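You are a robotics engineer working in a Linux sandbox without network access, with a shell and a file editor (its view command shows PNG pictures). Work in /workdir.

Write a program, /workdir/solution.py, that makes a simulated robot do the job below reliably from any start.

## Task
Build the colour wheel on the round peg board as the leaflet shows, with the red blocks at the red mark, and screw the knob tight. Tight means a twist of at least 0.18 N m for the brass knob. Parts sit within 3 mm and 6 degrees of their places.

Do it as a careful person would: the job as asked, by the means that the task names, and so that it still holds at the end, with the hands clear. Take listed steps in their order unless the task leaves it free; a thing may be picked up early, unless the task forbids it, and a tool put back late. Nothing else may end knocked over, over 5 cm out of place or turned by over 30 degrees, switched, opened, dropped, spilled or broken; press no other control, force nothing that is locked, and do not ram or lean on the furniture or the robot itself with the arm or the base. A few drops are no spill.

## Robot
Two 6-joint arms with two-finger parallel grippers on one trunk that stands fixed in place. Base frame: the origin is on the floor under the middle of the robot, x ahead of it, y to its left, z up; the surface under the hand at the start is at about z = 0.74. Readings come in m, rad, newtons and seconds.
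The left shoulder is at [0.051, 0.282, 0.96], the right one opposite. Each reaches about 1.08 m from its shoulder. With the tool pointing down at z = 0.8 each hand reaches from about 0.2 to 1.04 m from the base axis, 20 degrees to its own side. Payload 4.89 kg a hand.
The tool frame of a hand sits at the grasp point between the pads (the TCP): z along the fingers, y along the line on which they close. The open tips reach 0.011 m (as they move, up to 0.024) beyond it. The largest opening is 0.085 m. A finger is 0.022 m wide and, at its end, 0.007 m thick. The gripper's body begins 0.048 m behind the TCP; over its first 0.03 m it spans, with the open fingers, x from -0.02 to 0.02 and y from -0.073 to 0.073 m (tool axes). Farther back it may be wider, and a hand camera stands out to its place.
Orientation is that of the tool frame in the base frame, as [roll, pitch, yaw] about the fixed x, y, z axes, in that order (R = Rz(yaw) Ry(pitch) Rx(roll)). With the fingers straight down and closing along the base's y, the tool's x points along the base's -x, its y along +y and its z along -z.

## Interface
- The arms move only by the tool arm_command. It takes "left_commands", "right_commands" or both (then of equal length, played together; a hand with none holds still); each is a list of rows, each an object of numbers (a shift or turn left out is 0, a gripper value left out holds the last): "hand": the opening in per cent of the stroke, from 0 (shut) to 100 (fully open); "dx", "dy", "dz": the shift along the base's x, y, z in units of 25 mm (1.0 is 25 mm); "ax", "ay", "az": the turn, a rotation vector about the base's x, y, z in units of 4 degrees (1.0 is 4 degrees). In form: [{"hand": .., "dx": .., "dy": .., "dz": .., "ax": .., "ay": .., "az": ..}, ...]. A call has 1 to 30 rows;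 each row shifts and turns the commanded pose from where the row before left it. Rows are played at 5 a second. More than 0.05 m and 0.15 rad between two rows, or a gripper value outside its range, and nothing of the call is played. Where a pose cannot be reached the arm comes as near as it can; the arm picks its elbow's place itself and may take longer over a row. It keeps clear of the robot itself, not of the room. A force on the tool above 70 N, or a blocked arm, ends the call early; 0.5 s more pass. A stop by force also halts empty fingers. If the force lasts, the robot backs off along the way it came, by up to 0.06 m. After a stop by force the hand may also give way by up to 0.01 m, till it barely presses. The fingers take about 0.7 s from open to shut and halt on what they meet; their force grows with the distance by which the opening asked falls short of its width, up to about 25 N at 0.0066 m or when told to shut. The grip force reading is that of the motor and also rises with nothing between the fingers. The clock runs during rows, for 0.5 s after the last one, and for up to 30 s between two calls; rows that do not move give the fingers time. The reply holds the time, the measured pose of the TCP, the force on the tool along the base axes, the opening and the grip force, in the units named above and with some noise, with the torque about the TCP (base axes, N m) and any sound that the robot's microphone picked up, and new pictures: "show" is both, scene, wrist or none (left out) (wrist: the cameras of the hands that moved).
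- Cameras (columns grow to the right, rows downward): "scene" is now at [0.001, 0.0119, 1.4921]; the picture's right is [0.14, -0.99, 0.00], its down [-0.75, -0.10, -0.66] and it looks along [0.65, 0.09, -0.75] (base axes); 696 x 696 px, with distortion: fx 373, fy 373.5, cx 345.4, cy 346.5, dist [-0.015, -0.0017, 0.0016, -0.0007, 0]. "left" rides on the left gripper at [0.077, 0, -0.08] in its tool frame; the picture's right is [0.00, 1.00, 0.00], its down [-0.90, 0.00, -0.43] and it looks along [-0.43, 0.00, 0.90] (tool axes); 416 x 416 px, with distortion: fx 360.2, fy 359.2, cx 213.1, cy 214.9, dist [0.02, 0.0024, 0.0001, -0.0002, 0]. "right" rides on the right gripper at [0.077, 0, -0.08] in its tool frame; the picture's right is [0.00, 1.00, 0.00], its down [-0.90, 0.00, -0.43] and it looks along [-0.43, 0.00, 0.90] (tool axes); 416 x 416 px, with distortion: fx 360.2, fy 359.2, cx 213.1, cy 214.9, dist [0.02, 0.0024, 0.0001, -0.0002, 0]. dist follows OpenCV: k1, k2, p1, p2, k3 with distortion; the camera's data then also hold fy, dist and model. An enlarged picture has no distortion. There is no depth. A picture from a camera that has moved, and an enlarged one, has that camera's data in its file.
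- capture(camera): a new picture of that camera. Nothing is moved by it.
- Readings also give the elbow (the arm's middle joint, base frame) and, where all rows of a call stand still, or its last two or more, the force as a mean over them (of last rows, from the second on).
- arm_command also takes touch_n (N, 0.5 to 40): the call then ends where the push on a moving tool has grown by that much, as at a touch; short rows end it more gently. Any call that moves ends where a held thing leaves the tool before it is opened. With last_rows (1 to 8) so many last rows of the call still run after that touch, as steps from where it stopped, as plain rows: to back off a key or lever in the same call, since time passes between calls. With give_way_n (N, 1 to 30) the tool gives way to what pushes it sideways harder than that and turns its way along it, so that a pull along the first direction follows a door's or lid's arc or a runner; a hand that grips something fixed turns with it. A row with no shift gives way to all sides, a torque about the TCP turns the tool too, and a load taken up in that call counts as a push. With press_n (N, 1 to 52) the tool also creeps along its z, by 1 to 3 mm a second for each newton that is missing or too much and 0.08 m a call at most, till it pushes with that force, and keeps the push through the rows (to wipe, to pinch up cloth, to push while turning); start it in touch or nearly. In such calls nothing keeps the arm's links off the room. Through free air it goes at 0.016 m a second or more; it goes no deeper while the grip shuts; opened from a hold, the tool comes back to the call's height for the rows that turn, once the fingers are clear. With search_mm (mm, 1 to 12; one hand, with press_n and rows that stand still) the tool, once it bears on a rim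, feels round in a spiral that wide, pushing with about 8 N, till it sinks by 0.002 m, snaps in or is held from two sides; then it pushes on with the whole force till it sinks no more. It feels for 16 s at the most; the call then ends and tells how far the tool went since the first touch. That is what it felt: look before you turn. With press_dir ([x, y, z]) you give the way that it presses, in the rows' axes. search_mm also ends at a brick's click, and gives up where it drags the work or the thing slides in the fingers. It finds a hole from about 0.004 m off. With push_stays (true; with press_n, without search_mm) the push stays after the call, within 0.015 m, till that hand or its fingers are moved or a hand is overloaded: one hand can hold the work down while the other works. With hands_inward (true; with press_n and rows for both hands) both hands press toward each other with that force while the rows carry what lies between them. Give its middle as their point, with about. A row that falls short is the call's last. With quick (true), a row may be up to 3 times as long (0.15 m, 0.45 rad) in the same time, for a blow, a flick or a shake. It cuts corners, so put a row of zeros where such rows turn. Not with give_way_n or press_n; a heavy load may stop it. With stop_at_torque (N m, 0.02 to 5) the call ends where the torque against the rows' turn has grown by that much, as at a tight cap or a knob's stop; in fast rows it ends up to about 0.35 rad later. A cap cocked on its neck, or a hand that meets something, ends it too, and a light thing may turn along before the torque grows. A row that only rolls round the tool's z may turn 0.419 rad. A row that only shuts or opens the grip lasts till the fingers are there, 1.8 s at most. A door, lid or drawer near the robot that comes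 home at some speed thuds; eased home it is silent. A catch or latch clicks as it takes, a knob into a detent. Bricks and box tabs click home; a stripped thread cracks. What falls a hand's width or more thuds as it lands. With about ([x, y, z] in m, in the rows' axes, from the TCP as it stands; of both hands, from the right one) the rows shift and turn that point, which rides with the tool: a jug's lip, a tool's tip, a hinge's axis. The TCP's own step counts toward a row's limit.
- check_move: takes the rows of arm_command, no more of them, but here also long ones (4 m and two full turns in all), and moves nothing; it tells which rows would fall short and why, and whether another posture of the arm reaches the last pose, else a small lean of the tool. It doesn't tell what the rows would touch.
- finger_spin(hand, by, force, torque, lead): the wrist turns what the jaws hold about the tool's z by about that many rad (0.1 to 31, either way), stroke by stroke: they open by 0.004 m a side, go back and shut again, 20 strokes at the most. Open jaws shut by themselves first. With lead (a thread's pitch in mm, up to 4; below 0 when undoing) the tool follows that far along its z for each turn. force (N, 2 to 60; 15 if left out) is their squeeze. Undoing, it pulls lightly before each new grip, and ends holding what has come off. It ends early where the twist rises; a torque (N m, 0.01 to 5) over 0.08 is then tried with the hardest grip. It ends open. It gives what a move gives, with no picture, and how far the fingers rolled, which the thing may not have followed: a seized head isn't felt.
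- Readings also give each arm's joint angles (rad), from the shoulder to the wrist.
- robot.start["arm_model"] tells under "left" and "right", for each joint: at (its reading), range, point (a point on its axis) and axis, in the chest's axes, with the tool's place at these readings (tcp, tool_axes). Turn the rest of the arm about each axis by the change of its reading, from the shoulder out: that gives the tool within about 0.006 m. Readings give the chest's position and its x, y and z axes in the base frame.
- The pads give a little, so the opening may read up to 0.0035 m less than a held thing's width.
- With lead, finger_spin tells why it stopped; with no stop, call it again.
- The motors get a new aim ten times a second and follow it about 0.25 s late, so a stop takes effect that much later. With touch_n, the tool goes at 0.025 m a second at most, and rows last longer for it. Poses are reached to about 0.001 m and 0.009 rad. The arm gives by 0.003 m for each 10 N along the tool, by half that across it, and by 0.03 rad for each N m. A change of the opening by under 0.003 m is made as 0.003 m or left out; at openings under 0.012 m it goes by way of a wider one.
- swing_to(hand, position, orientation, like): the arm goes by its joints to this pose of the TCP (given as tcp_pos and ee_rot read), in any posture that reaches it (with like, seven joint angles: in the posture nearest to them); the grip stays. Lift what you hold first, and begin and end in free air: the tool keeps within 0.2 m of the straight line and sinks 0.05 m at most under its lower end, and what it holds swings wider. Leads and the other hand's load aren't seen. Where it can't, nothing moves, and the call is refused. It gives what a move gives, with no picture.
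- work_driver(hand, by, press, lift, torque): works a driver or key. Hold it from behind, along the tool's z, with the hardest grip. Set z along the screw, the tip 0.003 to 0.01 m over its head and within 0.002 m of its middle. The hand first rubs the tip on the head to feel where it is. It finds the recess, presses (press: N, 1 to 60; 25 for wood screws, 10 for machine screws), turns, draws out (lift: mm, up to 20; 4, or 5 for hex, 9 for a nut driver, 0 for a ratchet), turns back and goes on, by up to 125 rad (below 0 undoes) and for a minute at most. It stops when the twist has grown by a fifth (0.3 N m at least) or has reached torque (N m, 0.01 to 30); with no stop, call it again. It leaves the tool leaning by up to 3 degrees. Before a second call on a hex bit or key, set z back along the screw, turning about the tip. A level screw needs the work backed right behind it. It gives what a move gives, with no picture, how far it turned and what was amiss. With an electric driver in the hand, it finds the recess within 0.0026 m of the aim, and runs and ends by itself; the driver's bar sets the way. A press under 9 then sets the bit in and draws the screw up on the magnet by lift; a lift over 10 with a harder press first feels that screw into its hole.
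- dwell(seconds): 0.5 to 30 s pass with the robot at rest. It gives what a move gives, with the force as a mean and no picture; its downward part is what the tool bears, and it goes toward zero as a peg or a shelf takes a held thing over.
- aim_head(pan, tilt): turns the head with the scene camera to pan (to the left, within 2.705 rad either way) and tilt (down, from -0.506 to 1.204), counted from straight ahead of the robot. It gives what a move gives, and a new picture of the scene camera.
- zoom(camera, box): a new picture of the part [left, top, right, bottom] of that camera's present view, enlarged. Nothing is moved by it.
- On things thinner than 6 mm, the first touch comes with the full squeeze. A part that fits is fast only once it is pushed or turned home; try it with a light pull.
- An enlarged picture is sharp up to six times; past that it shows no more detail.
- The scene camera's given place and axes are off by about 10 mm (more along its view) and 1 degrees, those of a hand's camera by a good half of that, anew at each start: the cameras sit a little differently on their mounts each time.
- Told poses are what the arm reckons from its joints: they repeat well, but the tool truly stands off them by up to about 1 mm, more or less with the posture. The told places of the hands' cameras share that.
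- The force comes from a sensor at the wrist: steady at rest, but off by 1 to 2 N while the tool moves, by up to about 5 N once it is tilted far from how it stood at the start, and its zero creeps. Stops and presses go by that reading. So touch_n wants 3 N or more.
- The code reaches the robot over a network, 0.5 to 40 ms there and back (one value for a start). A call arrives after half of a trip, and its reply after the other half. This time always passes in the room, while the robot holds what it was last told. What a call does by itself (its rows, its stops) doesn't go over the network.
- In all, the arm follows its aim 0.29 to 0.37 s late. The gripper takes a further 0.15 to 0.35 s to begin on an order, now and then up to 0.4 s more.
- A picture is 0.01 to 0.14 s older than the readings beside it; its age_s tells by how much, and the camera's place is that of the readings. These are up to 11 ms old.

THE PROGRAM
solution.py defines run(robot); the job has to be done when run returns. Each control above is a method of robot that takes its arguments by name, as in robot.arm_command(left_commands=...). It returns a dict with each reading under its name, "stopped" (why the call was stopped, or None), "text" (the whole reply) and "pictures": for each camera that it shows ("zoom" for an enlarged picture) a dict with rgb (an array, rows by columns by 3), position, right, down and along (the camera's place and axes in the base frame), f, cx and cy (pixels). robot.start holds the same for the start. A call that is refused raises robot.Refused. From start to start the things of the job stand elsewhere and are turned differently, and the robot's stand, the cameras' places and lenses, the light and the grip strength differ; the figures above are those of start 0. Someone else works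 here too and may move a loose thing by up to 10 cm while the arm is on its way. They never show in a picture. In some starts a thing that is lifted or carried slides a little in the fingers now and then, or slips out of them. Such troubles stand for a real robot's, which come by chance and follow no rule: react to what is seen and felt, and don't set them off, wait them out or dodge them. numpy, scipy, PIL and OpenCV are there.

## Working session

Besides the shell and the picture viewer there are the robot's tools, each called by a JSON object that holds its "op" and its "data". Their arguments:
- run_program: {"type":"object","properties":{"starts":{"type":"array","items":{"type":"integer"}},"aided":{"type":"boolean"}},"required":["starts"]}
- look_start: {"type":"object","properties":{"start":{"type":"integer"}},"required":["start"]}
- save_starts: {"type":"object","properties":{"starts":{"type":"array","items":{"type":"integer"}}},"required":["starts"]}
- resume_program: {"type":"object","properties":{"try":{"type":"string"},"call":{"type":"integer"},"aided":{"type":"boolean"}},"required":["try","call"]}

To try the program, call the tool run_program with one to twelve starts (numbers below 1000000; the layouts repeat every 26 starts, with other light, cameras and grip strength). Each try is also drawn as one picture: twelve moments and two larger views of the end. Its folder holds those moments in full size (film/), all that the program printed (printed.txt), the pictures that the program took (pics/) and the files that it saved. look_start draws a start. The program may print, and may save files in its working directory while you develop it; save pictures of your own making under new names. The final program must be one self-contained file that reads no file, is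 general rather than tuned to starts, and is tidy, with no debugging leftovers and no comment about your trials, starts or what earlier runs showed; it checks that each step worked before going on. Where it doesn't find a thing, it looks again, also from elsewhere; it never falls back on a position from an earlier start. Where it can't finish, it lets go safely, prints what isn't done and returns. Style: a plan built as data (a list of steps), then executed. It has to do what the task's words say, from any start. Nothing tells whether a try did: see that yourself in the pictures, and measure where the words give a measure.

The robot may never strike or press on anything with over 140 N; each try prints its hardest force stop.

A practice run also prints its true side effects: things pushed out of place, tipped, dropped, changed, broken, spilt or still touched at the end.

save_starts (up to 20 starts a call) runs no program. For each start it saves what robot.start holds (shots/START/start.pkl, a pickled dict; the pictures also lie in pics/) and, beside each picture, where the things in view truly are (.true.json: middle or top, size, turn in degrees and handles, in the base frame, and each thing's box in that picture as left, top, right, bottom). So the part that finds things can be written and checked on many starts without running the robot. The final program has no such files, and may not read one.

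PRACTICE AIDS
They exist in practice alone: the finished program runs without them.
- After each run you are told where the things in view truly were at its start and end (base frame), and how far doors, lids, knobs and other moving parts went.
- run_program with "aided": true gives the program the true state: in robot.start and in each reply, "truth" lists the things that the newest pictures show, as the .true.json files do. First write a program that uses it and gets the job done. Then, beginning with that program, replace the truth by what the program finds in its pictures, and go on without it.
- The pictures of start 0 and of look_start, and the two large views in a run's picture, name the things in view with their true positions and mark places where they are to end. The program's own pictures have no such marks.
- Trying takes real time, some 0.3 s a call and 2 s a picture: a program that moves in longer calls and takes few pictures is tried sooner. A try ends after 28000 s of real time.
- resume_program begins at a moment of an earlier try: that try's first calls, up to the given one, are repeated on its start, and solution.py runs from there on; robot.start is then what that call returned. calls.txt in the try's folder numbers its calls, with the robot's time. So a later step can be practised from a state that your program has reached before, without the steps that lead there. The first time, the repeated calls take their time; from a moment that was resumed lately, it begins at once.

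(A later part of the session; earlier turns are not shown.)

```bash
cd /workdir/dev && cat p8_build.py
```

```text
# ---------------------------------------------------------------- the steps

TRIES = 12
LOOK_UP = 25 * MM
# Distance and slant of the pictures in each round of a search over the table.
SEARCH_VIEWS = ((0.33, 0.2), (0.26, 0.5), (0.2, 0.1))
# Roll, distance and slant of the pictures from which a hand camera's true place is found.
CALIBRATION_VIEWS = ((0, 0.32, 0.2), (-1.1, 0.24, 0.3), (-2.2, 0.28, 0.1), (-0.4, 0.24, 0.8),
                     (0, 0.21, 0.1), (1.1, 0.24, 0.4), (2.2, 0.28, 0.1))
# Roll and slant of the pictures in which a board that has been moved is looked for.
BOARD_VIEWS = ((None, 0.2), (-1.6, 0.2), (1.6, 0.2), (0, 0.2), (-0.8, 0.6))
THREAD_PITCH = 1.25
TIGHT = 0.18
NOWHERE = np.zeros((0, 3))


class Unfinished(Exception):
    """The job cannot go on."""


class Builder:
    def __init__(self, robot):
        self.robot = robot
        self.world = World()
        readings = dict(robot.start)
        self.hands = [Hand(side, robot, readings) for side in ("left", "right")]
        self.origin = None

    # ------------------------------------------------------------ getting about

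    def travel(self, hand, goal, gap=None):
        for other in self.hands:
            if other is not hand and other.is_out:
                other.glide(*route(self.world, other, other.home, other.gap))
        hand.glide(*route(self.world, hand, goal, gap or 0), gap=gap)

    def stand_clear(self):
        for hand in self.hands:
            if hand.is_out:
                hand.glide(*([hand.home] if self.world.board is None else route(self.world, hand, hand.home, hand.gap)))

    def look_at(self, hand, point, distance, roll=None, slant=0.0, bearing=None):
        """A picture of the point from the hand's camera, or None if it cannot get there."""
        tool = viewpoint(self.world, hand, point, distance, roll, slant, bearing)
        if tool is None:
            return None
        self.travel(hand, tool, STROKE)
        return hand.look()

    def look_around(self, point):
        """Slanted pictures of the point from three sides."""
        hand = self.nearer_hand(point)
        ahead = np.arctan2(*(point - hand.shoulder)[1::-1])
        views = [self.look_at(hand, point, 0.22, slant=0.6, bearing=ahead + side) for side in (-2.0, 0, 2.0)]
        return [view for view in views if view]

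    def nearer_hand(self, point):
        return min(self.hands, key=lambda hand: norm(point - hand.shoulder) - 0.08 * hand.is_out)

    def head_view(self, point, span=None):
        """A picture from the head of the table about the point, enlarged to the span if one is given."""
        x, y, z = point - self.robot.start["pictures"]["scene"]["position"]
        reply = self.robot.aim_head(pan=float(np.arctan2(y, x)), tilt=float(np.arctan2(-z, np.hypot(x, y))))
        view = View(reply["pictures"]["scene"], np.eye(4))
        if span:
            half = min(view.focal[0] * span / 2 / norm((x, y, z)), 0.48 * len(view.rgb))
            box = [round(float(v)) for v in (*(view.centre - half), *(view.centre + half))]
            view = View(self.robot.zoom(camera="scene", box=box)["pictures"]["zoom"], np.eye(4))
        table = level_grid(point - (0.15, 0.4, 0), point + (0.15, 0.4, 0), point[2], 0.01)
        view.white = white_of([view], table.reshape(-1, 3))
        return view

    # ------------------------------------------------------------ finding things

    def spot_board(self):
        """The board's rough pose, as the head sees it."""
        world = self.world
        self.stand_clear()
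        for x, y in ((0.85, 0), (0.85, 0.35), (0.85, -0.35), (0.65, 0)):
            view = self.head_view(np.array([x, y, world.level]), span=1.3)
            board = find_board([view], world.level + BOARD_HEIGHT, world.seated())
            if board is not None:
                return board
        raise Mishap("the board is not to be seen")

    def locate_board(self):
        self.world.board = self.spot_board()

    def chart_table(self):
        """Charts what stands about, after lining the head's camera up with all that is known."""
        world = self.world
        self.stand_clear()
        view = self.head_view(world.board[:3, 3] - BOARD_HEIGHT * UP, span=1.3)
        seen = find_board([view], world.board[2, 3], world.seated())
        camera = view.told if seen is None else shifted(view.told, (world.board - seen)[:3, 3])
        edges = np.concatenate([moved_edges(world.board, RIM_AND_MARK)]
                               + [moved_edges(part.frame, part.kind.solid.edges[::2]) for part in world.loose()])
        fit = fit_edges([(view, edges, ())], lambda values: [(camera @ nudge(values), np.eye(4))],
                        [0.01, 0.01, 0.02] + [DEG] * 3, (22, 16, 10, 6, 3, 2))
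        if world.loose() and fit.rough_support < 0.7:
            self.refind_board()
            raise Mishap("the board has been moved")
        world.chart(view)

    def calibrate(self, side):
        """Finds the true place of a hand's camera, and of the board, from pictures of the board."""
        world = self.world
        hand = next(hand for hand in self.hands if hand.side == side)
        views = [self.look_at(hand, world.board[:3, 3], distance, roll, slant)
                 for roll, distance, slant in CALIBRATION_VIEWS]
        views = [view for view in views if view]
        mount = world.sight_board(views)
        if mount is None:
            self.locate_board()
            raise Mishap(f"the {side} camera does not see the board")
        mount = world.calibrate(views, mount, level_known=self.origin is not None)
        if mount is None:
            raise Mishap(f"the {side} camera's pictures of the board do not agree")
        hand.mount, hand.white = mount, views[0].white
        if self.origin is None:
            self.origin, world.level = world.board, world.board[2, 3] - BOARD_HEIGHT
        if not world.track_board(views[-1]):
            raise Mishap("the board has been moved")

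    def sweep(self, near, distance, slant):
        """Pictures of the table, one after another and outward from a point."""
        world = self.world
        y = world.board[1, 3]
        grid = level_grid((0.67, y - 0.57), (1.06, y + 0.58), world.level, 0.19).reshape(-1, 3)
        points = [point for point in (near, *grid) if norm((world.top - point)[:, :2], axis=1).min() < 0.07]
        for point in sorted(points, key=lambda point: norm((point - near) * (0.6, 1, 0))):
            view = self.look_at(self.nearer_hand(point), point, distance, slant=slant)
            if view:
                world.observe(view)
                yield view

    def survey(self):
        """Looks over the table until all parts have been seen."""
        world = self.world
        for distance, slant in SEARCH_VIEWS:
            for view in self.sweep(np.array([0.6, 1.0, world.level]), distance, slant):
                for part in world.lost():
                    world.discover(view, part)
                if not world.lost():
                    return self.chart_table()
            self.chart_table()

    def seek(self, part):
        """Looks for a part that has been moved or has fallen, and finds how it lies."""
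        world = self.world
        near = (*(world.board[:2, 3] if part.last_seen is None else part.last_seen[:2]), world.level)
        for distance, slant in SEARCH_VIEWS:
            ruled_out = []
            for view in self.sweep(np.array(near), distance, slant):
                spot = world.glimpse(view, part, ruled_out)
                if spot is None:
                    continue
                ruled_out.append(spot)
                views = self.look_around(spot)
                if views:
                    world.identify([view, *views], part, spot)
                for close in views:
                    world.observe(close, but=part)
                if part not in world.lost():
                    return
        raise Unfinished(f"the {part.name} is not to be found")

    def take_stock(self):
        """Makes sure that the hands are empty and that the places of the board and of every part are known."""
        self.empty_hands()
        if self.world.in_doubt:
            self.refind_board()
        while self.world.lost():
            self.seek(self.world.lost()[0])
        if self.world.uncharted:
            self.chart_table()

    def refind_board(self):
        """Finds the board from high above, in case it has left its place, and returns the picture."""
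        for index, (roll, slant) in enumerate(BOARD_VIEWS):
            point = (self.world.board if index < 2 else self.spot_board())[:3, 3]
            view = self.look_at(self.nearer_hand(point), point, 0.36, roll, slant)
            if view and self.world.refind_board(view):
                return view
        raise Mishap("the board cannot be made out")

    # ------------------------------------------------------------ taking and leaving

    def take(self, part, move):
        hand, grip, world = move.hand, move.grip, self.world
        planned, lift = world.place_of(part), lift_of(world, part)
        self.travel(hand, hand.within_reach(backed(planned @ grip.tool, LOOK_BACK)), grip.width + OPEN_TO_TAKE)
        view = hand.look()
        fit = confirm([view], part, planned, world.bodies(part), (12, 7, 4, 2, 1.5))
        world.observe(view, but=part)
        if not fit or part.strays(fit.frame, planned) > 6 * MM:
            part.lose(planned)
            raise Mishap(f"the {part.name} is not where it was")
        part.frame, part.seated = fit.frame, False
        tool = part.frame @ grip.tool
        hand.glide(backed(tool, APPROACH))
        stopped = hand.feel(tool, pitch=5 * MM)
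        if not stopped:
            hand.set_gap(0)
        if stopped or abs(hand.gap - grip.width) > 4 * MM:
            self.leave(hand, grip.width + OPEN_TO_TAKE)
            part.lose(fit.frame)
            part.failures += 1
            raise Mishap(f"the fingers did not get round the {part.name}")
        hand.part, hand.hold, part.frame = part, inv(hand.tool) @ fit.frame, None
        hand.hold[1, 3] = inv(grip.tool)[1, 3]
        hand.glide(hand.within_reach(raised(hand.aim, lift)))

    def withdraw(self, hand):
        hand.glide(backed(hand.aim, APPROACH), hand.within_reach(backed(hand.aim, LOOK_BACK)))

    def leave(self, hand, gap):
        hand.part = None
        hand.set_gap(gap)
        self.withdraw(hand)

    def carry(self, hand, target, rise):
        """Brings the held part over the target, and sees how it now sits in the fingers.

        Returns the picture, or None if the part cannot be made out in it.
        """
        self.travel(hand, hand.within_reach(raised(target @ inv(hand.hold), rise + LOOK_UP)))
        view, tool, solid = hand.look(), hand.tool, hand.part.kind.solid
        frame = find_held(view, solid, tool @ hand.hold, tool @ pose((fingertip(hand.gap) - 5 * MM) * UP))
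        if frame is None:
            return None
        hand.hold = inv(tool) @ frame
        view.screens.append((solid, frame))
        return view

    def set_down(self, hand, target):
        part, world, hold = hand.part, self.world, hand.hold
        view = self.carry(hand, target, LIFT)
        if part.strays(hand.hold, hold) > 3 * MM:
            raise Mishap(f"the {part.name} has slid in the fingers")
        tool = target @ inv(hand.hold)
        hand.feel(raised(tool, LIFT), tool, pitch=3 * MM)
        part.frame = target
        if not view or part.failures or tilt_of(target) > DEG or hand.tool[2, 3] > tool[2, 3] + 3 * MM:
            part.lose(target)
        self.leave(hand, hand.gap + OPEN_TO_LEAVE)
        world.observe(hand.look())

    def over_seat(self, hand):
        """The pose in its seat to which the held part can go."""
        part, margin = hand.part, 2.5 * MM
        seats = spun(raised(self.world.board @ part.seat, margin), part.kind)
        move = Planner(self.world, self.hands, part).from_hand(hand, seats, rise_of(part) - 2 * margin)
        if move is None:
            raise Mishap(f"the {part.name} cannot go to its seat as it is held")
        return raised(move.target, -margin)

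    def insert(self, hand, target):
        """Lowers the held part toward its seat, and tells whether it went in."""
        part, rise = hand.part, rise_of(hand.part)
        view = self.carry(hand, target, rise)
        if not view:
            raise Mishap(f"the {part.name} sits askew in the fingers")
        if not self.world.track_board(view, but=part):
            raise Mishap("the board is not where it was")
        target = self.over_seat(hand)
        tool = target @ inv(hand.hold)
        aside = np.zeros(3) if part.kind.is_round else 2 * MM * target[:3, 0]
        neck = raised(tool, rise - 3 * MM if part.kind.is_round else part.kind.floor + 1.5 * MM)
        hand.glide(shifted(raised(tool, rise), aside))
        hand.feel(shifted(neck, aside), neck, tool, force=10, pitch=3.5 * MM)
        home = tool[2, 3] + 3 * MM
        if hand.tool[2, 3] > home:
            hand.search()
        if hand.tool[2, 3] > home:
            hand.glide(raised(hand.aim, rise + tool[2, 3] - hand.aim[2, 3]))
            return False
        return True

    def put_in(self, hand, target):
        part = hand.part
        for _ in range(3):
            if self.insert(hand, target):
                break
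            target = self.over_seat(hand)
        else:
            part.failures += 1
            raise Mishap(f"the {part.name} does not go in")
        part.seated = True
        self.leave(hand, part.kind.width + OPEN_TO_LEAVE)
        self.check_seat(hand, part)

    def is_seated(self, hand, part):
        """Whether the part is seen in its seat: from where the hand is, or else from all around."""
        world, view = self.world, hand.look()
        if not world.track_board(view, but=part):
            self.refind_board()
        elif world.in_seat([view], part):
            return True
        return world.in_seat(self.look_around(part.middle(world.board @ part.seat)), part)

    def check_seat(self, hand, part):
        if not self.is_seated(hand, part):
            part.lose(self.world.board @ part.seat)
            raise Mishap(f"the {part.name} is not in its seat")

    def screw_tight(self, name):
        """Spins the knob down its thread, and then turns it until it takes the twist that is asked for."""
        world, knob = self.world, self.world.named(name)
        self.fit(name)
        move = Planner(world, self.hands, knob).to_seat(world.board @ knob.seat)
        if move is None:
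            raise Unfinished(f"no hand can get at the {name}")
        hand, gap = move.hand, KNOB.width + OPEN_TO_TAKE
        self.travel(hand, hand.within_reach(backed(move.target @ move.grip.tool, LOOK_BACK)), gap)
        self.check_seat(hand, knob)
        tool = world.board @ knob.seat @ move.grip.tool
        self.travel(hand, backed(tool, APPROACH), gap)
        twist = None if hand.feel(tool) else self.spin_down(hand, tool[2, 3] - THREAD_LENGTH - 4 * MM)
        self.withdraw(hand)
        if twist is None:
            raise Mishap(f"the {name} did not get tight")
        knob.seat = raised(knob.seat, -THREAD_LENGTH)
        if not self.is_seated(hand, knob):
            raise Unfinished(f"the {name} is tight, but not down on the discs")
        print(f"The {name} took a twist of {twist:.2f} N m.")

    def spin_down(self, hand, deepest):
        """Spins the knob, no deeper than given, and tells the twist with which it got tight; or None."""
        for _ in range(6):
            angle = min(2 * np.pi * (hand.tool[2, 3] - deepest) / (THREAD_PITCH * MM), 31)
            if angle < 1:
                break
            reply = hand.call("finger_spin", hand=hand.side, by=angle, force=12, torque=0.07, lead=THREAD_PITCH)
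            hand.aim = hand.tool
            twist = self.tighten(hand) if reply["stopped"] else 0.0
            if twist >= 1.1 * TIGHT:
                return twist
        return None

    def tighten(self, hand):
        """Turns the knob slowly with the hardest grip, and tells the greatest twist that it took."""
        hand.glide(hand.aim @ flat(0, 0, 0, -1.5 - hand.roll(hand.aim)))
        rest = hand.twist
        hand.set_gap(0)
        most = 0.0
        for _ in range(30):
            hand.follow([hand.aim @ flat(0, 0, 0, 3 * DEG)])
            most = max(most, hand.twist - rest)
            if most > 1.4 * TIGHT:
                break
        hand.set_gap(KNOB.width + OPEN_TO_TAKE)
        return most

    def draw_board(self):
        """Draws the board by its post to where the arms reach all of its empty seats."""
        world = self.world
        for _ in range(6):
            self.take_stock()
            shift, in_the_way = board_shift(world, self.hands, self.origin)
            if shift is None:
                raise Unfinished("the board is out of reach")
            if not shift.any():
                return
            if in_the_way:
                self.put_aside(in_the_way[0], apply(shifted(world.board, shift), BOARD.skin))
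            else:
                self.pull_post(shift)

    def pull_post(self, shift):
        world = self.world
        move = to_post(world, self.hands, shift)
        if move is None:
            raise Unfinished("no hand can get at the post")
        hand, grip = move.hand, move.grip
        self.travel(hand, hand.within_reach(backed(world.board @ grip.tool, LOOK_BACK)), grip.width + 2 * OPEN_TO_TAKE)
        if not world.track_board(hand.look()):
            raise Mishap("the board is not where it was")
        tool = world.board @ grip.tool
        hand.glide(backed(tool, APPROACH))
        if not hand.feel(tool, pitch=5 * MM):
            hand.set_gap(0)
            hand.feel(shifted(tool, shift), force=25, pitch=4 * MM)
            world.board = shifted(world.board, (hand.tool - tool)[:3, 3] * (1, 1, 0))
        self.leave(hand, grip.width + 2 * OPEN_TO_TAKE)
        self.refind_board()

    def put_aside(self, part, keep_out=NOWHERE):
        """Takes a part to a better spot; where no hand can get at it, a neighbour goes first."""
        crowd = [part, *self.world.neighbours(part)[:6]]
        for other, bold in [(other, False) for other in crowd] + [(part, True)]:
            planner = Planner(self.world, self.hands, other, bold)
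            move = planner.to_handy_spot(keep_out) or planner.to_open_spot(keep_out)
            if move:
                self.take(other, move)
                return self.set_down(move.hand, move.target)
            keep_out = np.vstack([keep_out, part.frame[:3, 3] + ring(0.08, 0)])
        raise Unfinished(f"no hand can get at the {part.name}")

    def empty_hands(self):
        """Sets down what the hands still hold, and marks as lost what has slipped out of them."""
        for hand in self.hands:
            part = hand.part
            if part and hand.gap < 5 * MM:
                part.lose(hand.tool @ hand.hold)
                hand.part = None
            elif part:
                move = Planner(self.world, self.hands, part).to_open_spot(NOWHERE, holder=hand)
                if move is None:
                    raise Unfinished(f"there is no room to set down the {part.name}")
                self.set_down(hand, move.target)

    def fit(self, name):
        """Brings a part to its seat, by way of the table where it has to be turned or handed over.

        Parts that lie astray on the board go first, and then any earlier part that had to make way for them.
        """
        world = self.world
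        due = world.parts[:world.parts.index(world.named(name)) + 1]
        for _ in range(2 * TRIES):
            self.draw_board()
            part = next((part for part in due if not part.seated), None)
            if part is None:
                return
            strays = [other for other in world.loose() if other is not part and world.on_board(other)]
            move = None if strays else Planner(world, self.hands, part).to_seat(part.frame)
            if move:
                self.take(part, move)
                self.put_in(move.hand, move.target)
            else:
                self.put_aside(strays[0] if strays else part)
        raise Unfinished(f"the {name} cannot be brought to its seat")

    def inspect(self):
        """Looks at the whole wheel, and brings back any block that has left its seat."""
        world = self.world
        self.empty_hands()
        view = self.refind_board()
        for part in world.seated():
            seat, bodies = world.place_of(part), world.bodies(part)
            shows = not part.kind.is_round and in_sight(view, part, seat, bodies) > 0.4
            if shows and not looks_like(view, part, seat, bodies):
                part.lose(seat)
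        if len(world.seated()) < len(world.parts):
            self.fit(world.parts[-1].name)

    def give_up(self):
        """Lets go of everything, as gently as it can, and takes the hands away."""
        with suppress(Mishap, Unfinished):
            self.empty_hands()
        for hand in self.hands:
            with suppress(Mishap):
                if hand.part:
                    hand.feel(pose((*hand.aim[:2, 3], self.world.level), hand.aim[:3, :3]), force=5)
                self.leave(hand, max(hand.gap + OPEN_TO_LEAVE, 20 * MM))
        with suppress(Mishap):
            self.stand_clear()


PLAN = [
    ("find the board", Builder.locate_board),
    ("chart the table", Builder.chart_table),
    ("calibrate the left camera", Builder.calibrate, "left"),
    ("chart the table anew", Builder.chart_table),
    ("calibrate the right camera", Builder.calibrate, "right"),
    ("find the parts", Builder.survey),
    *((f"fit the {part.name}", Builder.fit, part.name) for part in kit()),
    ("screw the knob tight", Builder.screw_tight, "brass knob"),
    ("check the wheel", Builder.inspect),
    ("stand clear", Builder.stand_clear),
]


def perform(builder, title, step, *arguments):
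    """Does one step of the plan, and begins it again after a mishap."""
    for _ in range(TRIES):
        try:
            return step(builder, *arguments)
        except Mishap as mishap:
            print(f"{title}: {mishap}")
            builder.world.in_doubt = True
    raise Unfinished("it went wrong too often")


def run(robot):
    builder = Builder(robot)
    for index, row in enumerate(PLAN):
        try:
            perform(builder, *row)
        except Exception as reason:
            builder.give_up()
            print(f"Stopped: {reason}. Not done: " + "; ".join(title for title, *_ in PLAN[index:]))
            return
    print("The wheel is built and the knob is tight.")
```

```bash
cd /workdir/dev && cat p5_world.py p6_hand.py
```

```text
# ---------------------------------------------------------------- what is known of the table

BOARD_PLAY = (2 * MM, 2 * MM, 0.7 * MM, 0, 0, DEG)
SEAT_PLAY = (0.5 * MM, 0.5 * MM, 4 * MM, 4 * DEG, 4 * DEG, 2 * DEG)
LOOSE_PLAY = (4 * MM, 4 * MM, 4 * MM, 10 * DEG, 10 * DEG, 10 * DEG)
LOW_CLUTTER = 0.09
TALL_CLUTTER = 0.3
LEAFLET_LEAN = 30 * DEG


class World:
    """The board, the parts, the bare table and the things on it that are no part of the job."""

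    def __init__(self):
        self.level = TABLE_GUESS
        self.board = None
        self.in_doubt = False   # after a mishap, till the board has been seen again
        self.parts = kit()
        self.clutter = np.zeros((0, 3))
        self.top = np.zeros((0, 3))
        self.bare = np.zeros((0, 3))
        self.uncharted = set()

    def named(self, name):
        return next(part for part in self.parts if part.name == name)

    def seated(self):
        return [part for part in self.parts if part.seated]

    def loose(self):
        return [part for part in self.parts if not part.seated and part.frame is not None]

    def lost(self):
        return [part for part in self.parts if not part.seated and part.frame is None]

    def free_pegs(self):
        return [part.seat for part in self.parts if not part.seated and not part.kind.is_round]

    def place_of(self, part):
        return self.board @ part.seat if part.seated else part.frame

    def on_board(self, part):
        return apart(self.place_of(part), self.board) < BOARD_RADIUS

    def neighbours(self, part):
        """The parts that may keep a hand from this one, the nearest first."""
        middle = part.middle(part.frame)
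        others = self.loose() + (self.seated() if self.on_board(part) else [])
        distances = {other: norm(other.middle(self.place_of(other)) - middle) for other in others if other is not part}
        return sorted((other for other in distances if distances[other] < 0.12), key=distances.get)

    def bodies(self, but=None, board=None):
        """The post and the parts, as pairs of solid and pose."""
        board = self.board if board is None else board
        placed = [(part, board @ part.seat) for part in self.seated()] + [(part, part.frame) for part in self.loose()]
        return [(POST, board)] + [(part.kind.solid, frame) for part, frame in placed if part is not but]

    def cloud(self, but=None, bold=False):
        """Points on everything that a hand must keep clear of.

        Bold, the clutter is taken to lean back as the leaflet does, and to end a little short of the part.
        """
        bodies = self.bodies(but) + [(BOARD, self.board)] + [(PEG, self.board @ seat) for seat in self.free_pegs()]
        clutter = self.clutter
        if bold:
            clutter = clutter + np.outer(clutter[:, 2] - self.level, (np.tan(LEAFLET_LEAN), 0, 0))
            clutter = clutter[norm(clutter - but.middle(but.frame), axis=1) > 0.05]
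        return np.vstack([clutter] + [apply(frame, solid.skin) for solid, frame in bodies])

    def board_edges(self, but=None):
        pegs = [moved_edges(seat, PEG_TOP) for seat in self.free_pegs() if but is None or seat is not but.seat]
        tops = [moved_edges(part.seat, part.kind.top_edges[::2]) for part in self.seated() if part is not but]
        return np.concatenate([RIM_AND_MARK, *pegs, *tops])

    def beside_board(self):
        return apply(self.board, np.vstack([ring(r, -BOARD_HEIGHT, 90) for r in (0.15, 0.165, 0.18)]))

    def sight_board(self, views):
        """Places the board roughly from a camera's first pictures, and tells that camera's rough mount; or None."""
        white, z = white_of(views, self.beside_board()), self.board[2, 3]
        for view in views:
            view.white = white
        mount = rough_mount(views, z)
        board = find_board([view.remounted(mount) for view in views], z)
        if board is None:
            return None
        self.board = board
        return mount

    def calibrate(self, views, mount, level_known):
        """Corrects the board's pose and the camera's mount together, and tells the mount; or None."""
        board = self.board
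        spreads = [6 * MM] * 3 + [0.7 * DEG] * 3 + [0.01, 0.01, MM if level_known else 4 * MM, 3 * DEG]
        for edges, reaches in ((RIM_AND_MARK, (24, 16, 10, 6, 3, 2)), (self.board_edges(), (3, 2, 1.5, 1.5))):
            fit = fit_edges([(view, edges, [(POST, board)]) for view in views],
                            lambda v: [(view.told @ mount @ nudge(v), board @ flat(*v[6:])) for view in views],
                            spreads, reaches)
            board, mount = board @ flat(*fit.values[6:]), mount @ nudge(fit.values)
        if fit.support < 0.55 or not any(shows_mark(view, board) for view in views):
            return None
        self.board = board
        return mount

    def fit_board(self, view, guess, but=None):
        guess = pose((*guess[:2, 3], self.level + BOARD_HEIGHT), guess[:3, :3])
        return fit_pose([view], self.board_edges(but), guess, BOARD_PLAY, (6, 3, 2, 1.5), self.bodies(board=guess))

    def track_board(self, view, but=None):
        """Corrects the board's pose from a picture, and tells whether the picture bears it out."""
        fit = self.fit_board(view, self.board, but)
        found = fit.support > 0.5 and fit.count >= 60
        if found:
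            self.board = fit.frame
        return found

    def refind_board(self, view):
        """Finds the board in a picture from high above, in its old place or a new one; tells whether it did."""
        rough = find_board([view], self.board[2, 3], self.seated())
        guesses = [] if rough is None else [rough @ flat(0, 0, 0, yaw * DEG) for yaw in range(-15, 16, 3)]
        fits = [self.fit_board(view, guess) for guess in guesses]
        fit = max([self.fit_board(view, self.board)] + [fit for fit in fits if shows_mark(view, fit.frame)],
                  key=lambda fit: fit.support)
        self.in_doubt = fit.support < 0.58 or fit.count < 200
        if not self.in_doubt:
            self.board = raised(fit.frame, self.board[2, 3] - fit.frame[2, 3])
        return not self.in_doubt

    def in_seat(self, views, part):
        """Whether the pictures show the part in its seat."""
        seat, solid = self.board @ part.seat, part.kind.solid
        fit = fit_pose(views, solid.edges, seat, SEAT_PLAY, (9, 5, 3, 2, 1.5), self.bodies(part))
        lifts = (apply(fit.frame, solid.corners) - apply(seat, solid.corners))[:, 2]
        is_down = -6 * MM < lifts.min() and lifts.max() < (4 * MM if part.kind.is_round else 2.5 * MM)
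        return fit.support > 0.55 and fit.count >= 20 and is_down

    def room(self, part, middles):
        """Those of the points at which a part's middle could be: over the table, and not inside another thing."""
        tall = self.clutter[self.clutter[:, 2] > self.level + 0.9 * TALL_CLUTTER]
        middles = middles[near_to(middles, self.top, 0.03) & ~near_to(middles, tall, 0.011)]
        for solid, frame in self.bodies(part)[1:] + [(BOARD, self.board)]:
            near = np.flatnonzero(norm(middles - apply(frame, solid.middle), axis=1) < solid.radius + 4 * MM)
            middles = np.delete(middles, near[solid.distance(apply(inv(frame), middles[near])) < 4 * MM], 0)
        return middles

    def in_view(self, view, heights):
        """Points at these heights over the table that the picture shows well."""
        points = np.vstack([level_grid(view.eye - 0.3, view.eye + 0.3, self.level + height, 3 * MM).reshape(-1, 3)
                            for height in heights])
        return points[view.faces(points) & view.inside(view.project(points))]

    def discover(self, view, part):
        """Looks in a picture for a part that stands upright on the table."""
        middles = self.room(part, self.in_view(view, [part.kind.height / 2]))
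        for guess, score in search_pose([view], part, middles, self.level, upright=True)[:1]:
            fit = confirm([view], part, guess)
            if (fit and fit.support > (0.62 if part.kind.is_bored else 0.78) and score > 0.4
                    and in_sight(view, part, fit.frame) > 0.8 and looks_like(view, part, fit.frame)):
                part.frame = fit.frame

    def glimpse(self, view, part, ruled_out):
        """Where a picture may show the part, however it lies; or None."""
        middles = self.room(part, self.in_view(view, np.arange(6, 80, 9) * MM))
        for spot in ruled_out:
            middles = middles[norm((middles - spot)[:, :2], axis=1) > 0.03]
        found = search_pose([view], part, middles, self.level)
        return part.middle(found[0][0]) if found and found[0][1] > 0.5 else None

    def identify(self, views, part, spot):
        """Finds from pictures taken all around a spot how the part lies there, if it does."""
        kind, bodies = part.kind, self.bodies(part)
        if norm(part.middle(self.board @ part.seat) - spot) < 0.03 and self.in_seat(views, part):
            part.seated = True
            return
        middles = self.room(part, spot + np.mgrid[-48:49:3, -48:49:3, -40:41:4].reshape(3, -1).T * MM)
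        middles = middles[middles[:, 2] > self.level]
        guesses = search_pose(views, part, middles, self.level)[:3]
        if not guesses:
            return
        # The place is found more surely than the turn, so a second search keeps to that place.
        near = norm(middles - part.middle(guesses[0][0]), axis=1) < 9 * MM
        fits = []
        for guess, score in guesses + search_pose(views, part, middles[near], self.level)[:4]:
            pivot = pose(part.middle(guess))
            fits.append((fit_pose(views, kind.solid.edges, guess, LOOSE_PLAY, (6, 4, 2.5, 1.5), bodies, pivot), score))
        fit, score = max(fits, key=lambda pair: pair[0].support + 3 * pair[1])
        resting = confirm(views, part, self.at_rest(part, fit.frame), bodies)
        if resting and (resting.support > fit.support - 0.08 or part.strays(fit.frame, resting.frame) < 2 * MM):
            fit = resting
        is_clear = fit.support > (0.46 if kind is HUB else 0.62) and score > 0.4
        if is_clear and any(looks_like(view, part, fit.frame, bodies) for view in views):
            part.frame = right_way_up(views, part, fit.frame)

    def at_rest(self, part, frame):
        """The pose in which the part would lie on the table with its lowest face."""
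        normals = part.kind.faces @ frame[:3, :3].T
        axes = laid(normals[normals[:, 2].argmin()]) @ frame[:3, :3]
        return part.kind.solid.posed(part.middle(frame) * (1, 1, 0), axes[None], self.level)[0]

    def observe(self, view, but=None):
        """Corrects the loose parts that a picture shows, and marks as lost those that are gone."""
        for part in self.loose():
            bodies = self.bodies(part)
            if part is not but and view.faces(part.frame[:3, 3]) and in_sight(view, part, part.frame, bodies) > 0.7:
                fit = confirm([view], part, part.frame, bodies)
                if fit:
                    part.frame = fit.frame
                elif not looks_like(view, part, part.frame, bodies):
                    part.lose(part.frame)

    def chart(self, view):
        """Finds the bare table in a picture from the head, and how high the rest may stand."""
        free = self.bare_pixels(view)
        grid = level_grid((0.3, -0.9), (1.35, 0.9), self.level, 0.015).reshape(-1, 3)
        table = cv2.erode(cv2.fillConvexPoly(0 * free, cv2.convexHull(cv2.findNonZero(free)), 1), np.ones((9, 9)))
        grid = grid[(sample(table, view.project(grid))[:, 0] > 0) & view.sees(grid)]
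        heights = np.arange(0, TALL_CLUTTER, 0.015)
        columns = grid[:, None] + heights[:, None] * UP
        low, tall = (np.cumsum(sample(mask, view.project(columns))[..., 0], axis=1) == 0
                     for mask in (free, cv2.morphologyEx(free, cv2.MORPH_CLOSE, np.ones((71, 71)))))
        self.top, self.bare, self.uncharted = grid, grid[~low[:, 0]], set(self.lost())
        self.clutter = columns[tall[:, -1:] | (low & (heights <= LOW_CLUTTER))]

    def bare_pixels(self, view):
        """The pixels that show the kit or the grey table, as far as they join up with the table beside the board."""
        light = cv2.GaussianBlur(view.logs.mean(2), (0, 0), 1.0)
        light -= np.median(view.colours(self.beside_board())[0])
        plain = (abs(view.tint(view.logs)) < 0.14) & (norm(np.gradient(light), axis=0) < 0.022)
        free = plain & (light > -0.42) & (light < 0.27)
        known = np.zeros(free.shape, np.uint8)
        for solid, frame in self.bodies() + [(BOARD, self.board)]:
            cv2.fillConvexPoly(known, view.outline(solid, frame), 1)
        regions = ndimage.label(ndimage.binary_opening(free, np.ones((3, 3))) | cv2.dilate(known, np.ones((11, 11))))[0]
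        lane = view.project(self.board[:3, 3] + np.outer(np.arange(-0.45, 0.45, 0.01), (0, 1, 0)))
        lane = tuple(lane[view.inside(lane)].round().astype(int).T[::-1])
        seeds = regions[lane][(known[lane] > 0) | (light[lane] > -0.2)]
        return cv2.morphologyEx(np.isin(regions, seeds[seeds > 0]).astype(np.uint8), cv2.MORPH_CLOSE, np.ones((9, 9)))


# ---------------------------------------------------------------- arms and hands

STROKE = 85 * MM
ARM_LENGTH = 0.817
WRIST_LINK = 0.1
WRIST_OFFSET = 0.134
WRIST_RADIUS = 0.065
HAND_LENGTH = 0.242
ROLL_LIMIT = 2.9
TILT_LIMIT = 66 * DEG
FINGER = Solid(np.vstack([cuboid((-11, 0, -6), (11, 7, 0)), cuboid((-11, 0, -38), (11, 13, -6)),
                          cuboid((-14, 0, -70), (14, 31, -46))]))
KNUCKLE = Solid(cuboid((-20, 30, -80), (20, 56, -42)))


class Mishap(Exception):
    """A step did not go as planned, and is to be begun again."""


def fingertip(gap):
    """How far the fingers reach beyond the TCP at this opening."""
    return np.sqrt(0.0575 ** 2 - (gap / 2 - 0.0057) ** 2) - 0.033


def fingers(tool, gap):
    """The bodies that stand in front of a hand's camera."""
    return [(solid, tool @ flat(0, 0, fingertip(gap), side) @ pose((0, offset, 0)))
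            for solid, offset in ((FINGER, gap / 2), (KNUCKLE, 0)) for side in (0, np.pi)]


def hand_boxes(gap):
    """The half of the hand on the tool's +y side, as pairs of low and high corners."""
    y, z = gap / 2 / MM, fingertip(gap) / MM
    return MM * np.array([((-11, y, z - 6), (11, y + 7, z)),
                          ((-11, y, z - 38), (11, y + 13, z - 5)),
                          ((-14, y, z - 46), (14, y + 20, z - 38)),
                          ((-14, y, z - 75), (14, y + 31, z - 46)),
                          ((-20, 0, -100), (20, 0.3 * y + 60, -48)),
                          ((-57, 0, -250), (42, 42, -80)),
                          ((40, 0, -117), (100, 16, -82))])


def lowest(tools, gap):
    """The height of the hand's lowest point."""
    boxes, ups = hand_boxes(gap), tools[..., 2, :3]
    downhill = np.where((False, True, False), -abs(ups), ups)
    return (downhill @ boxes.mean(1).T - abs(ups) @ np.ptp(boxes, axis=1).T / 2).min(-1) + tools[..., 2, 3]


class Arm:
    """The build of one arm, with its elbow up and the middle link of its wrist pointing outward."""

    def __init__(self, side, start):
        self.side = side
        self.outward = 1 if side == "left" else -1
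        chest = pose(start["chest position"], np.transpose(start["chest axes"]))
        self.shoulder = apply(chest, np.array(start["arm_model"][side]["point"][0]))

    def wrist(self, place, along):
        """The places of the wrist's three joints, and the direction of its middle link."""
        offset = -self.outward * WRIST_OFFSET
        last = place - HAND_LENGTH * along
        x, y, _ = np.moveaxis(last - self.shoulder, -1, 0)
        across = heading(np.arctan2(y, x) - np.arcsin(offset / np.hypot(x, y)) + np.pi / 2)
        link = unit(np.cross(along, across))
        middle = last - WRIST_LINK * link
        return np.stack([middle - offset * across, middle, last]), link

    def roll(self, tools):
        link = self.wrist(tools[..., :3, 3], tools[..., :3, 2])[1]
        return np.arctan2((link * tools[..., :3, 1]).sum(-1), -(link * tools[..., :3, 0]).sum(-1))

    def slack(self, tools):
        """How much farther than to these poses the arm could stretch."""
        return ARM_LENGTH - norm(self.wrist(tools[..., :3, 3], tools[..., :3, 2])[0][0] - self.shoulder, axis=-1)

    def spare(self, tools):
        """As slack, but below zero where the wrist would pass a stop or come near to folding flat."""
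        along = tools[..., :3, 2]
        joints = self.wrist(tools[..., :3, 3], along)[0]
        sideways = abs((unit(joints[1] - joints[0]) * along).sum(-1))
        free = (abs(self.roll(tools)) < ROLL_LIMIT) & (sideways < 0.8) & (-along[..., 2] > np.cos(TILT_LIMIT))
        return np.where(free, self.slack(tools), -1.0)

    def within_reach(self, tools):
        """The poses, drawn toward the shoulder as far as need be."""
        tools = tools.copy()
        for _ in range(4):
            short = np.maximum(3 * MM - self.slack(tools), 0)
            tools[..., :2, 3] += short[..., None] * unit(self.shoulder[:2] - tools[..., :2, 3])
        return tools

    def line(self, a, b, pitch):
        """Poses on the straight way from a to b, without a; the last joint never passes its stop."""
        rolls = self.roll(a), self.roll(b)
        swing = np.hypot(rolls[1] - rolls[0], norm(b[:3, 2] - a[:3, 2]))
        count = int(np.ceil(max(norm(b[:3, 3] - a[:3, 3]), 0.3 * swing, MM) / pitch))
        shares = np.arange(1, count + 1)[:, None] / count
        place, along = (a[:3, k] + shares * (b[:3, k] - a[:3, k]) for k in (3, 2))
        along = unit(along)
        link = self.wrist(place, along)[1]
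        roll = rolls[0] + shares * (rolls[1] - rolls[0])
        x = -link * np.cos(roll) - np.cross(along, link) * np.sin(roll)
        tools = np.tile(np.eye(4), (count, 1, 1))
        tools[:, :3] = np.stack([x, np.cross(along, x), along, place], -1)
        return self.within_reach(tools)

    def clearance(self, tools, gap, cloud, level, load=None):
        """How near hand, wrist and load (a solid and its pose in the tool) come to the cloud or the table."""
        boxes = hand_boxes(gap)
        middles, halves = boxes.mean(1), (boxes[:, 1] - boxes[:, 0]) / 2
        least = 0.04
        for tool in tools:
            joints = self.wrist(tool[:3, 3], tool[:3, 2])[0]
            high = cloud[cloud[:, 2] > joints[:, 2].min() - WRIST_RADIUS - least]
            if len(high):
                least = min(least, cdist(joints, high).min() - WRIST_RADIUS)
            least = min(least, lowest(tool, gap) - level, joints[:, 2].min() - WRIST_RADIUS - level)
            if load:
                least = min(least, apply(tool @ load[1], load[0].corners)[:, 2].min() - level)
            near = (cloud - tool[:3, 3]) @ tool[:3, :3]
            near = near[(abs(near[:, 0] - 0.02) < 0.11) & (abs(near[:, 1]) < 0.1) & (near[:, 2] < 0.1)]
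            if not len(near):
                continue
            if load:
                least = min(least, load[0].distance(apply(inv(load[1]), near)).min())
            near[:, 1] = abs(near[:, 1])
            out = abs(near[:, None] - middles) - halves
            least = min(least, (norm(np.maximum(out, 0), axis=-1) + np.minimum(out.max(-1), 0)).min())
        return least


class Hand(Arm):
    """One arm of the robot with its gripper and its camera."""

    def __init__(self, side, robot, readings):
        super().__init__(side, robot.start)
        self.robot = robot
        self.readings = readings
        self.aim = self.tool
        self.mount = np.eye(4)
        self.white = 0j
        self.lens = inv(self.tool) @ View(robot.start["pictures"][side], self.mount).told
        self.home = pose((0.42, self.outward * 0.58, 1.1), pointing_down(np.pi / 2))
        self.part = None
        self.hold = None

    @property
    def tool(self):
        angles = self.readings[f"{self.side}_ee_rot"]
        return pose(self.readings[f"{self.side}_tcp_pos"], Rotation.from_euler("xyz", angles).as_matrix())

    @property
    def gap(self):
        return self.readings[f"{self.side}_finger_gap"]

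    @property
    def twist(self):
        return self.readings[f"{self.side}_torque"][2]

    @property
    def is_out(self):
        return apart(self.aim, self.home) > 0.02

    @property
    def load(self):
        return self.part and (self.part.kind.solid, self.hold)

    def call(self, control, **arguments):
        try:
            reply = getattr(self.robot, control)(**arguments)
        except self.robot.Refused as refusal:
            raise Mishap(f"{control} was refused: {refusal}") from refusal
        self.readings.update(reply)
        return reply

    def follow(self, tools, gap=None, **options):
        """Plays a row for each pose, and tells why the arm stopped early, if it did."""
        rows = []
        for a, b in zip([self.aim, *tools], tools):
            steps = (*(b[:3, 3] - a[:3, 3]) / (25 * MM), *rotvec(b @ inv(a)) / (4 * DEG))
            rows.append({key: round(float(step), 5) for key, step in zip(("dx", "dy", "dz", "ax", "ay", "az"), steps)})
        if gap is not None:
            rows[0]["hand"] = float(min(100 * gap / STROKE, 100))
        stopped = None
        for first in range(0, len(rows), 30):
            options[f"{self.side}_commands"] = rows[first:first + 30]
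            stopped = self.call("arm_command", **options)["stopped"]
            if stopped:
                break
        self.aim = self.tool if stopped else tools[-1]
        return stopped

    def glide(self, *corners, gap=None):
        """Goes through free air, more gently with a load, and comes to rest at each corner."""
        legs = [self.line(a, b, 0.035 if self.part else 0.07) for a, b in zip([self.aim, *corners], corners)]
        stopped = self.follow([tool for leg in legs for tool in (*leg, leg[-1])], gap, quick=True)
        if stopped:
            raise Mishap(stopped)
        # Rows count from the commanded pose, which is never told, so aim is drawn toward the readings.
        miss = inv(self.aim) @ self.tool
        share = 0.4 if norm(miss[:3, 3]) < 1.5 * MM else 1.0
        self.aim = self.aim @ nudge(share * np.r_[miss[:3, 3], rotvec(miss)])
        if norm(miss[:3, 3]) > 10 * MM:
            raise Mishap(f"the {self.side} arm falls short")

    def feel(self, *corners, force=7.0, pitch=4 * MM):
        """Goes slowly along the corners, and tells why it stopped early, if it did."""
        legs = [self.line(a, b, pitch) for a, b in zip([self.aim, *corners], corners)]
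        return self.follow(np.concatenate(legs), touch_n=force)

    def search(self):
        """Feels round in a spiral, pressing down, till what is held sinks in."""
        self.follow([self.aim] * 2, press_n=9, search_mm=3, press_dir=[0, 0, -1])
        self.aim = self.tool

    def set_gap(self, gap):
        self.follow([self.aim], gap)

    def look(self):
        picture = self.call("capture", camera=self.side)["pictures"][self.side]
        return View(picture, self.mount, fingers(self.tool, self.gap), self.white)


def pointing_down(yaw, lean=0.0):
    """The tool's axes for closing along the heading yaw; a lean above zero lifts the camera."""
    return turn((yaw - np.pi / 2) * UP) @ np.diag([-1.0, 1.0, -1.0]) @ turn((0, lean, 0))
```

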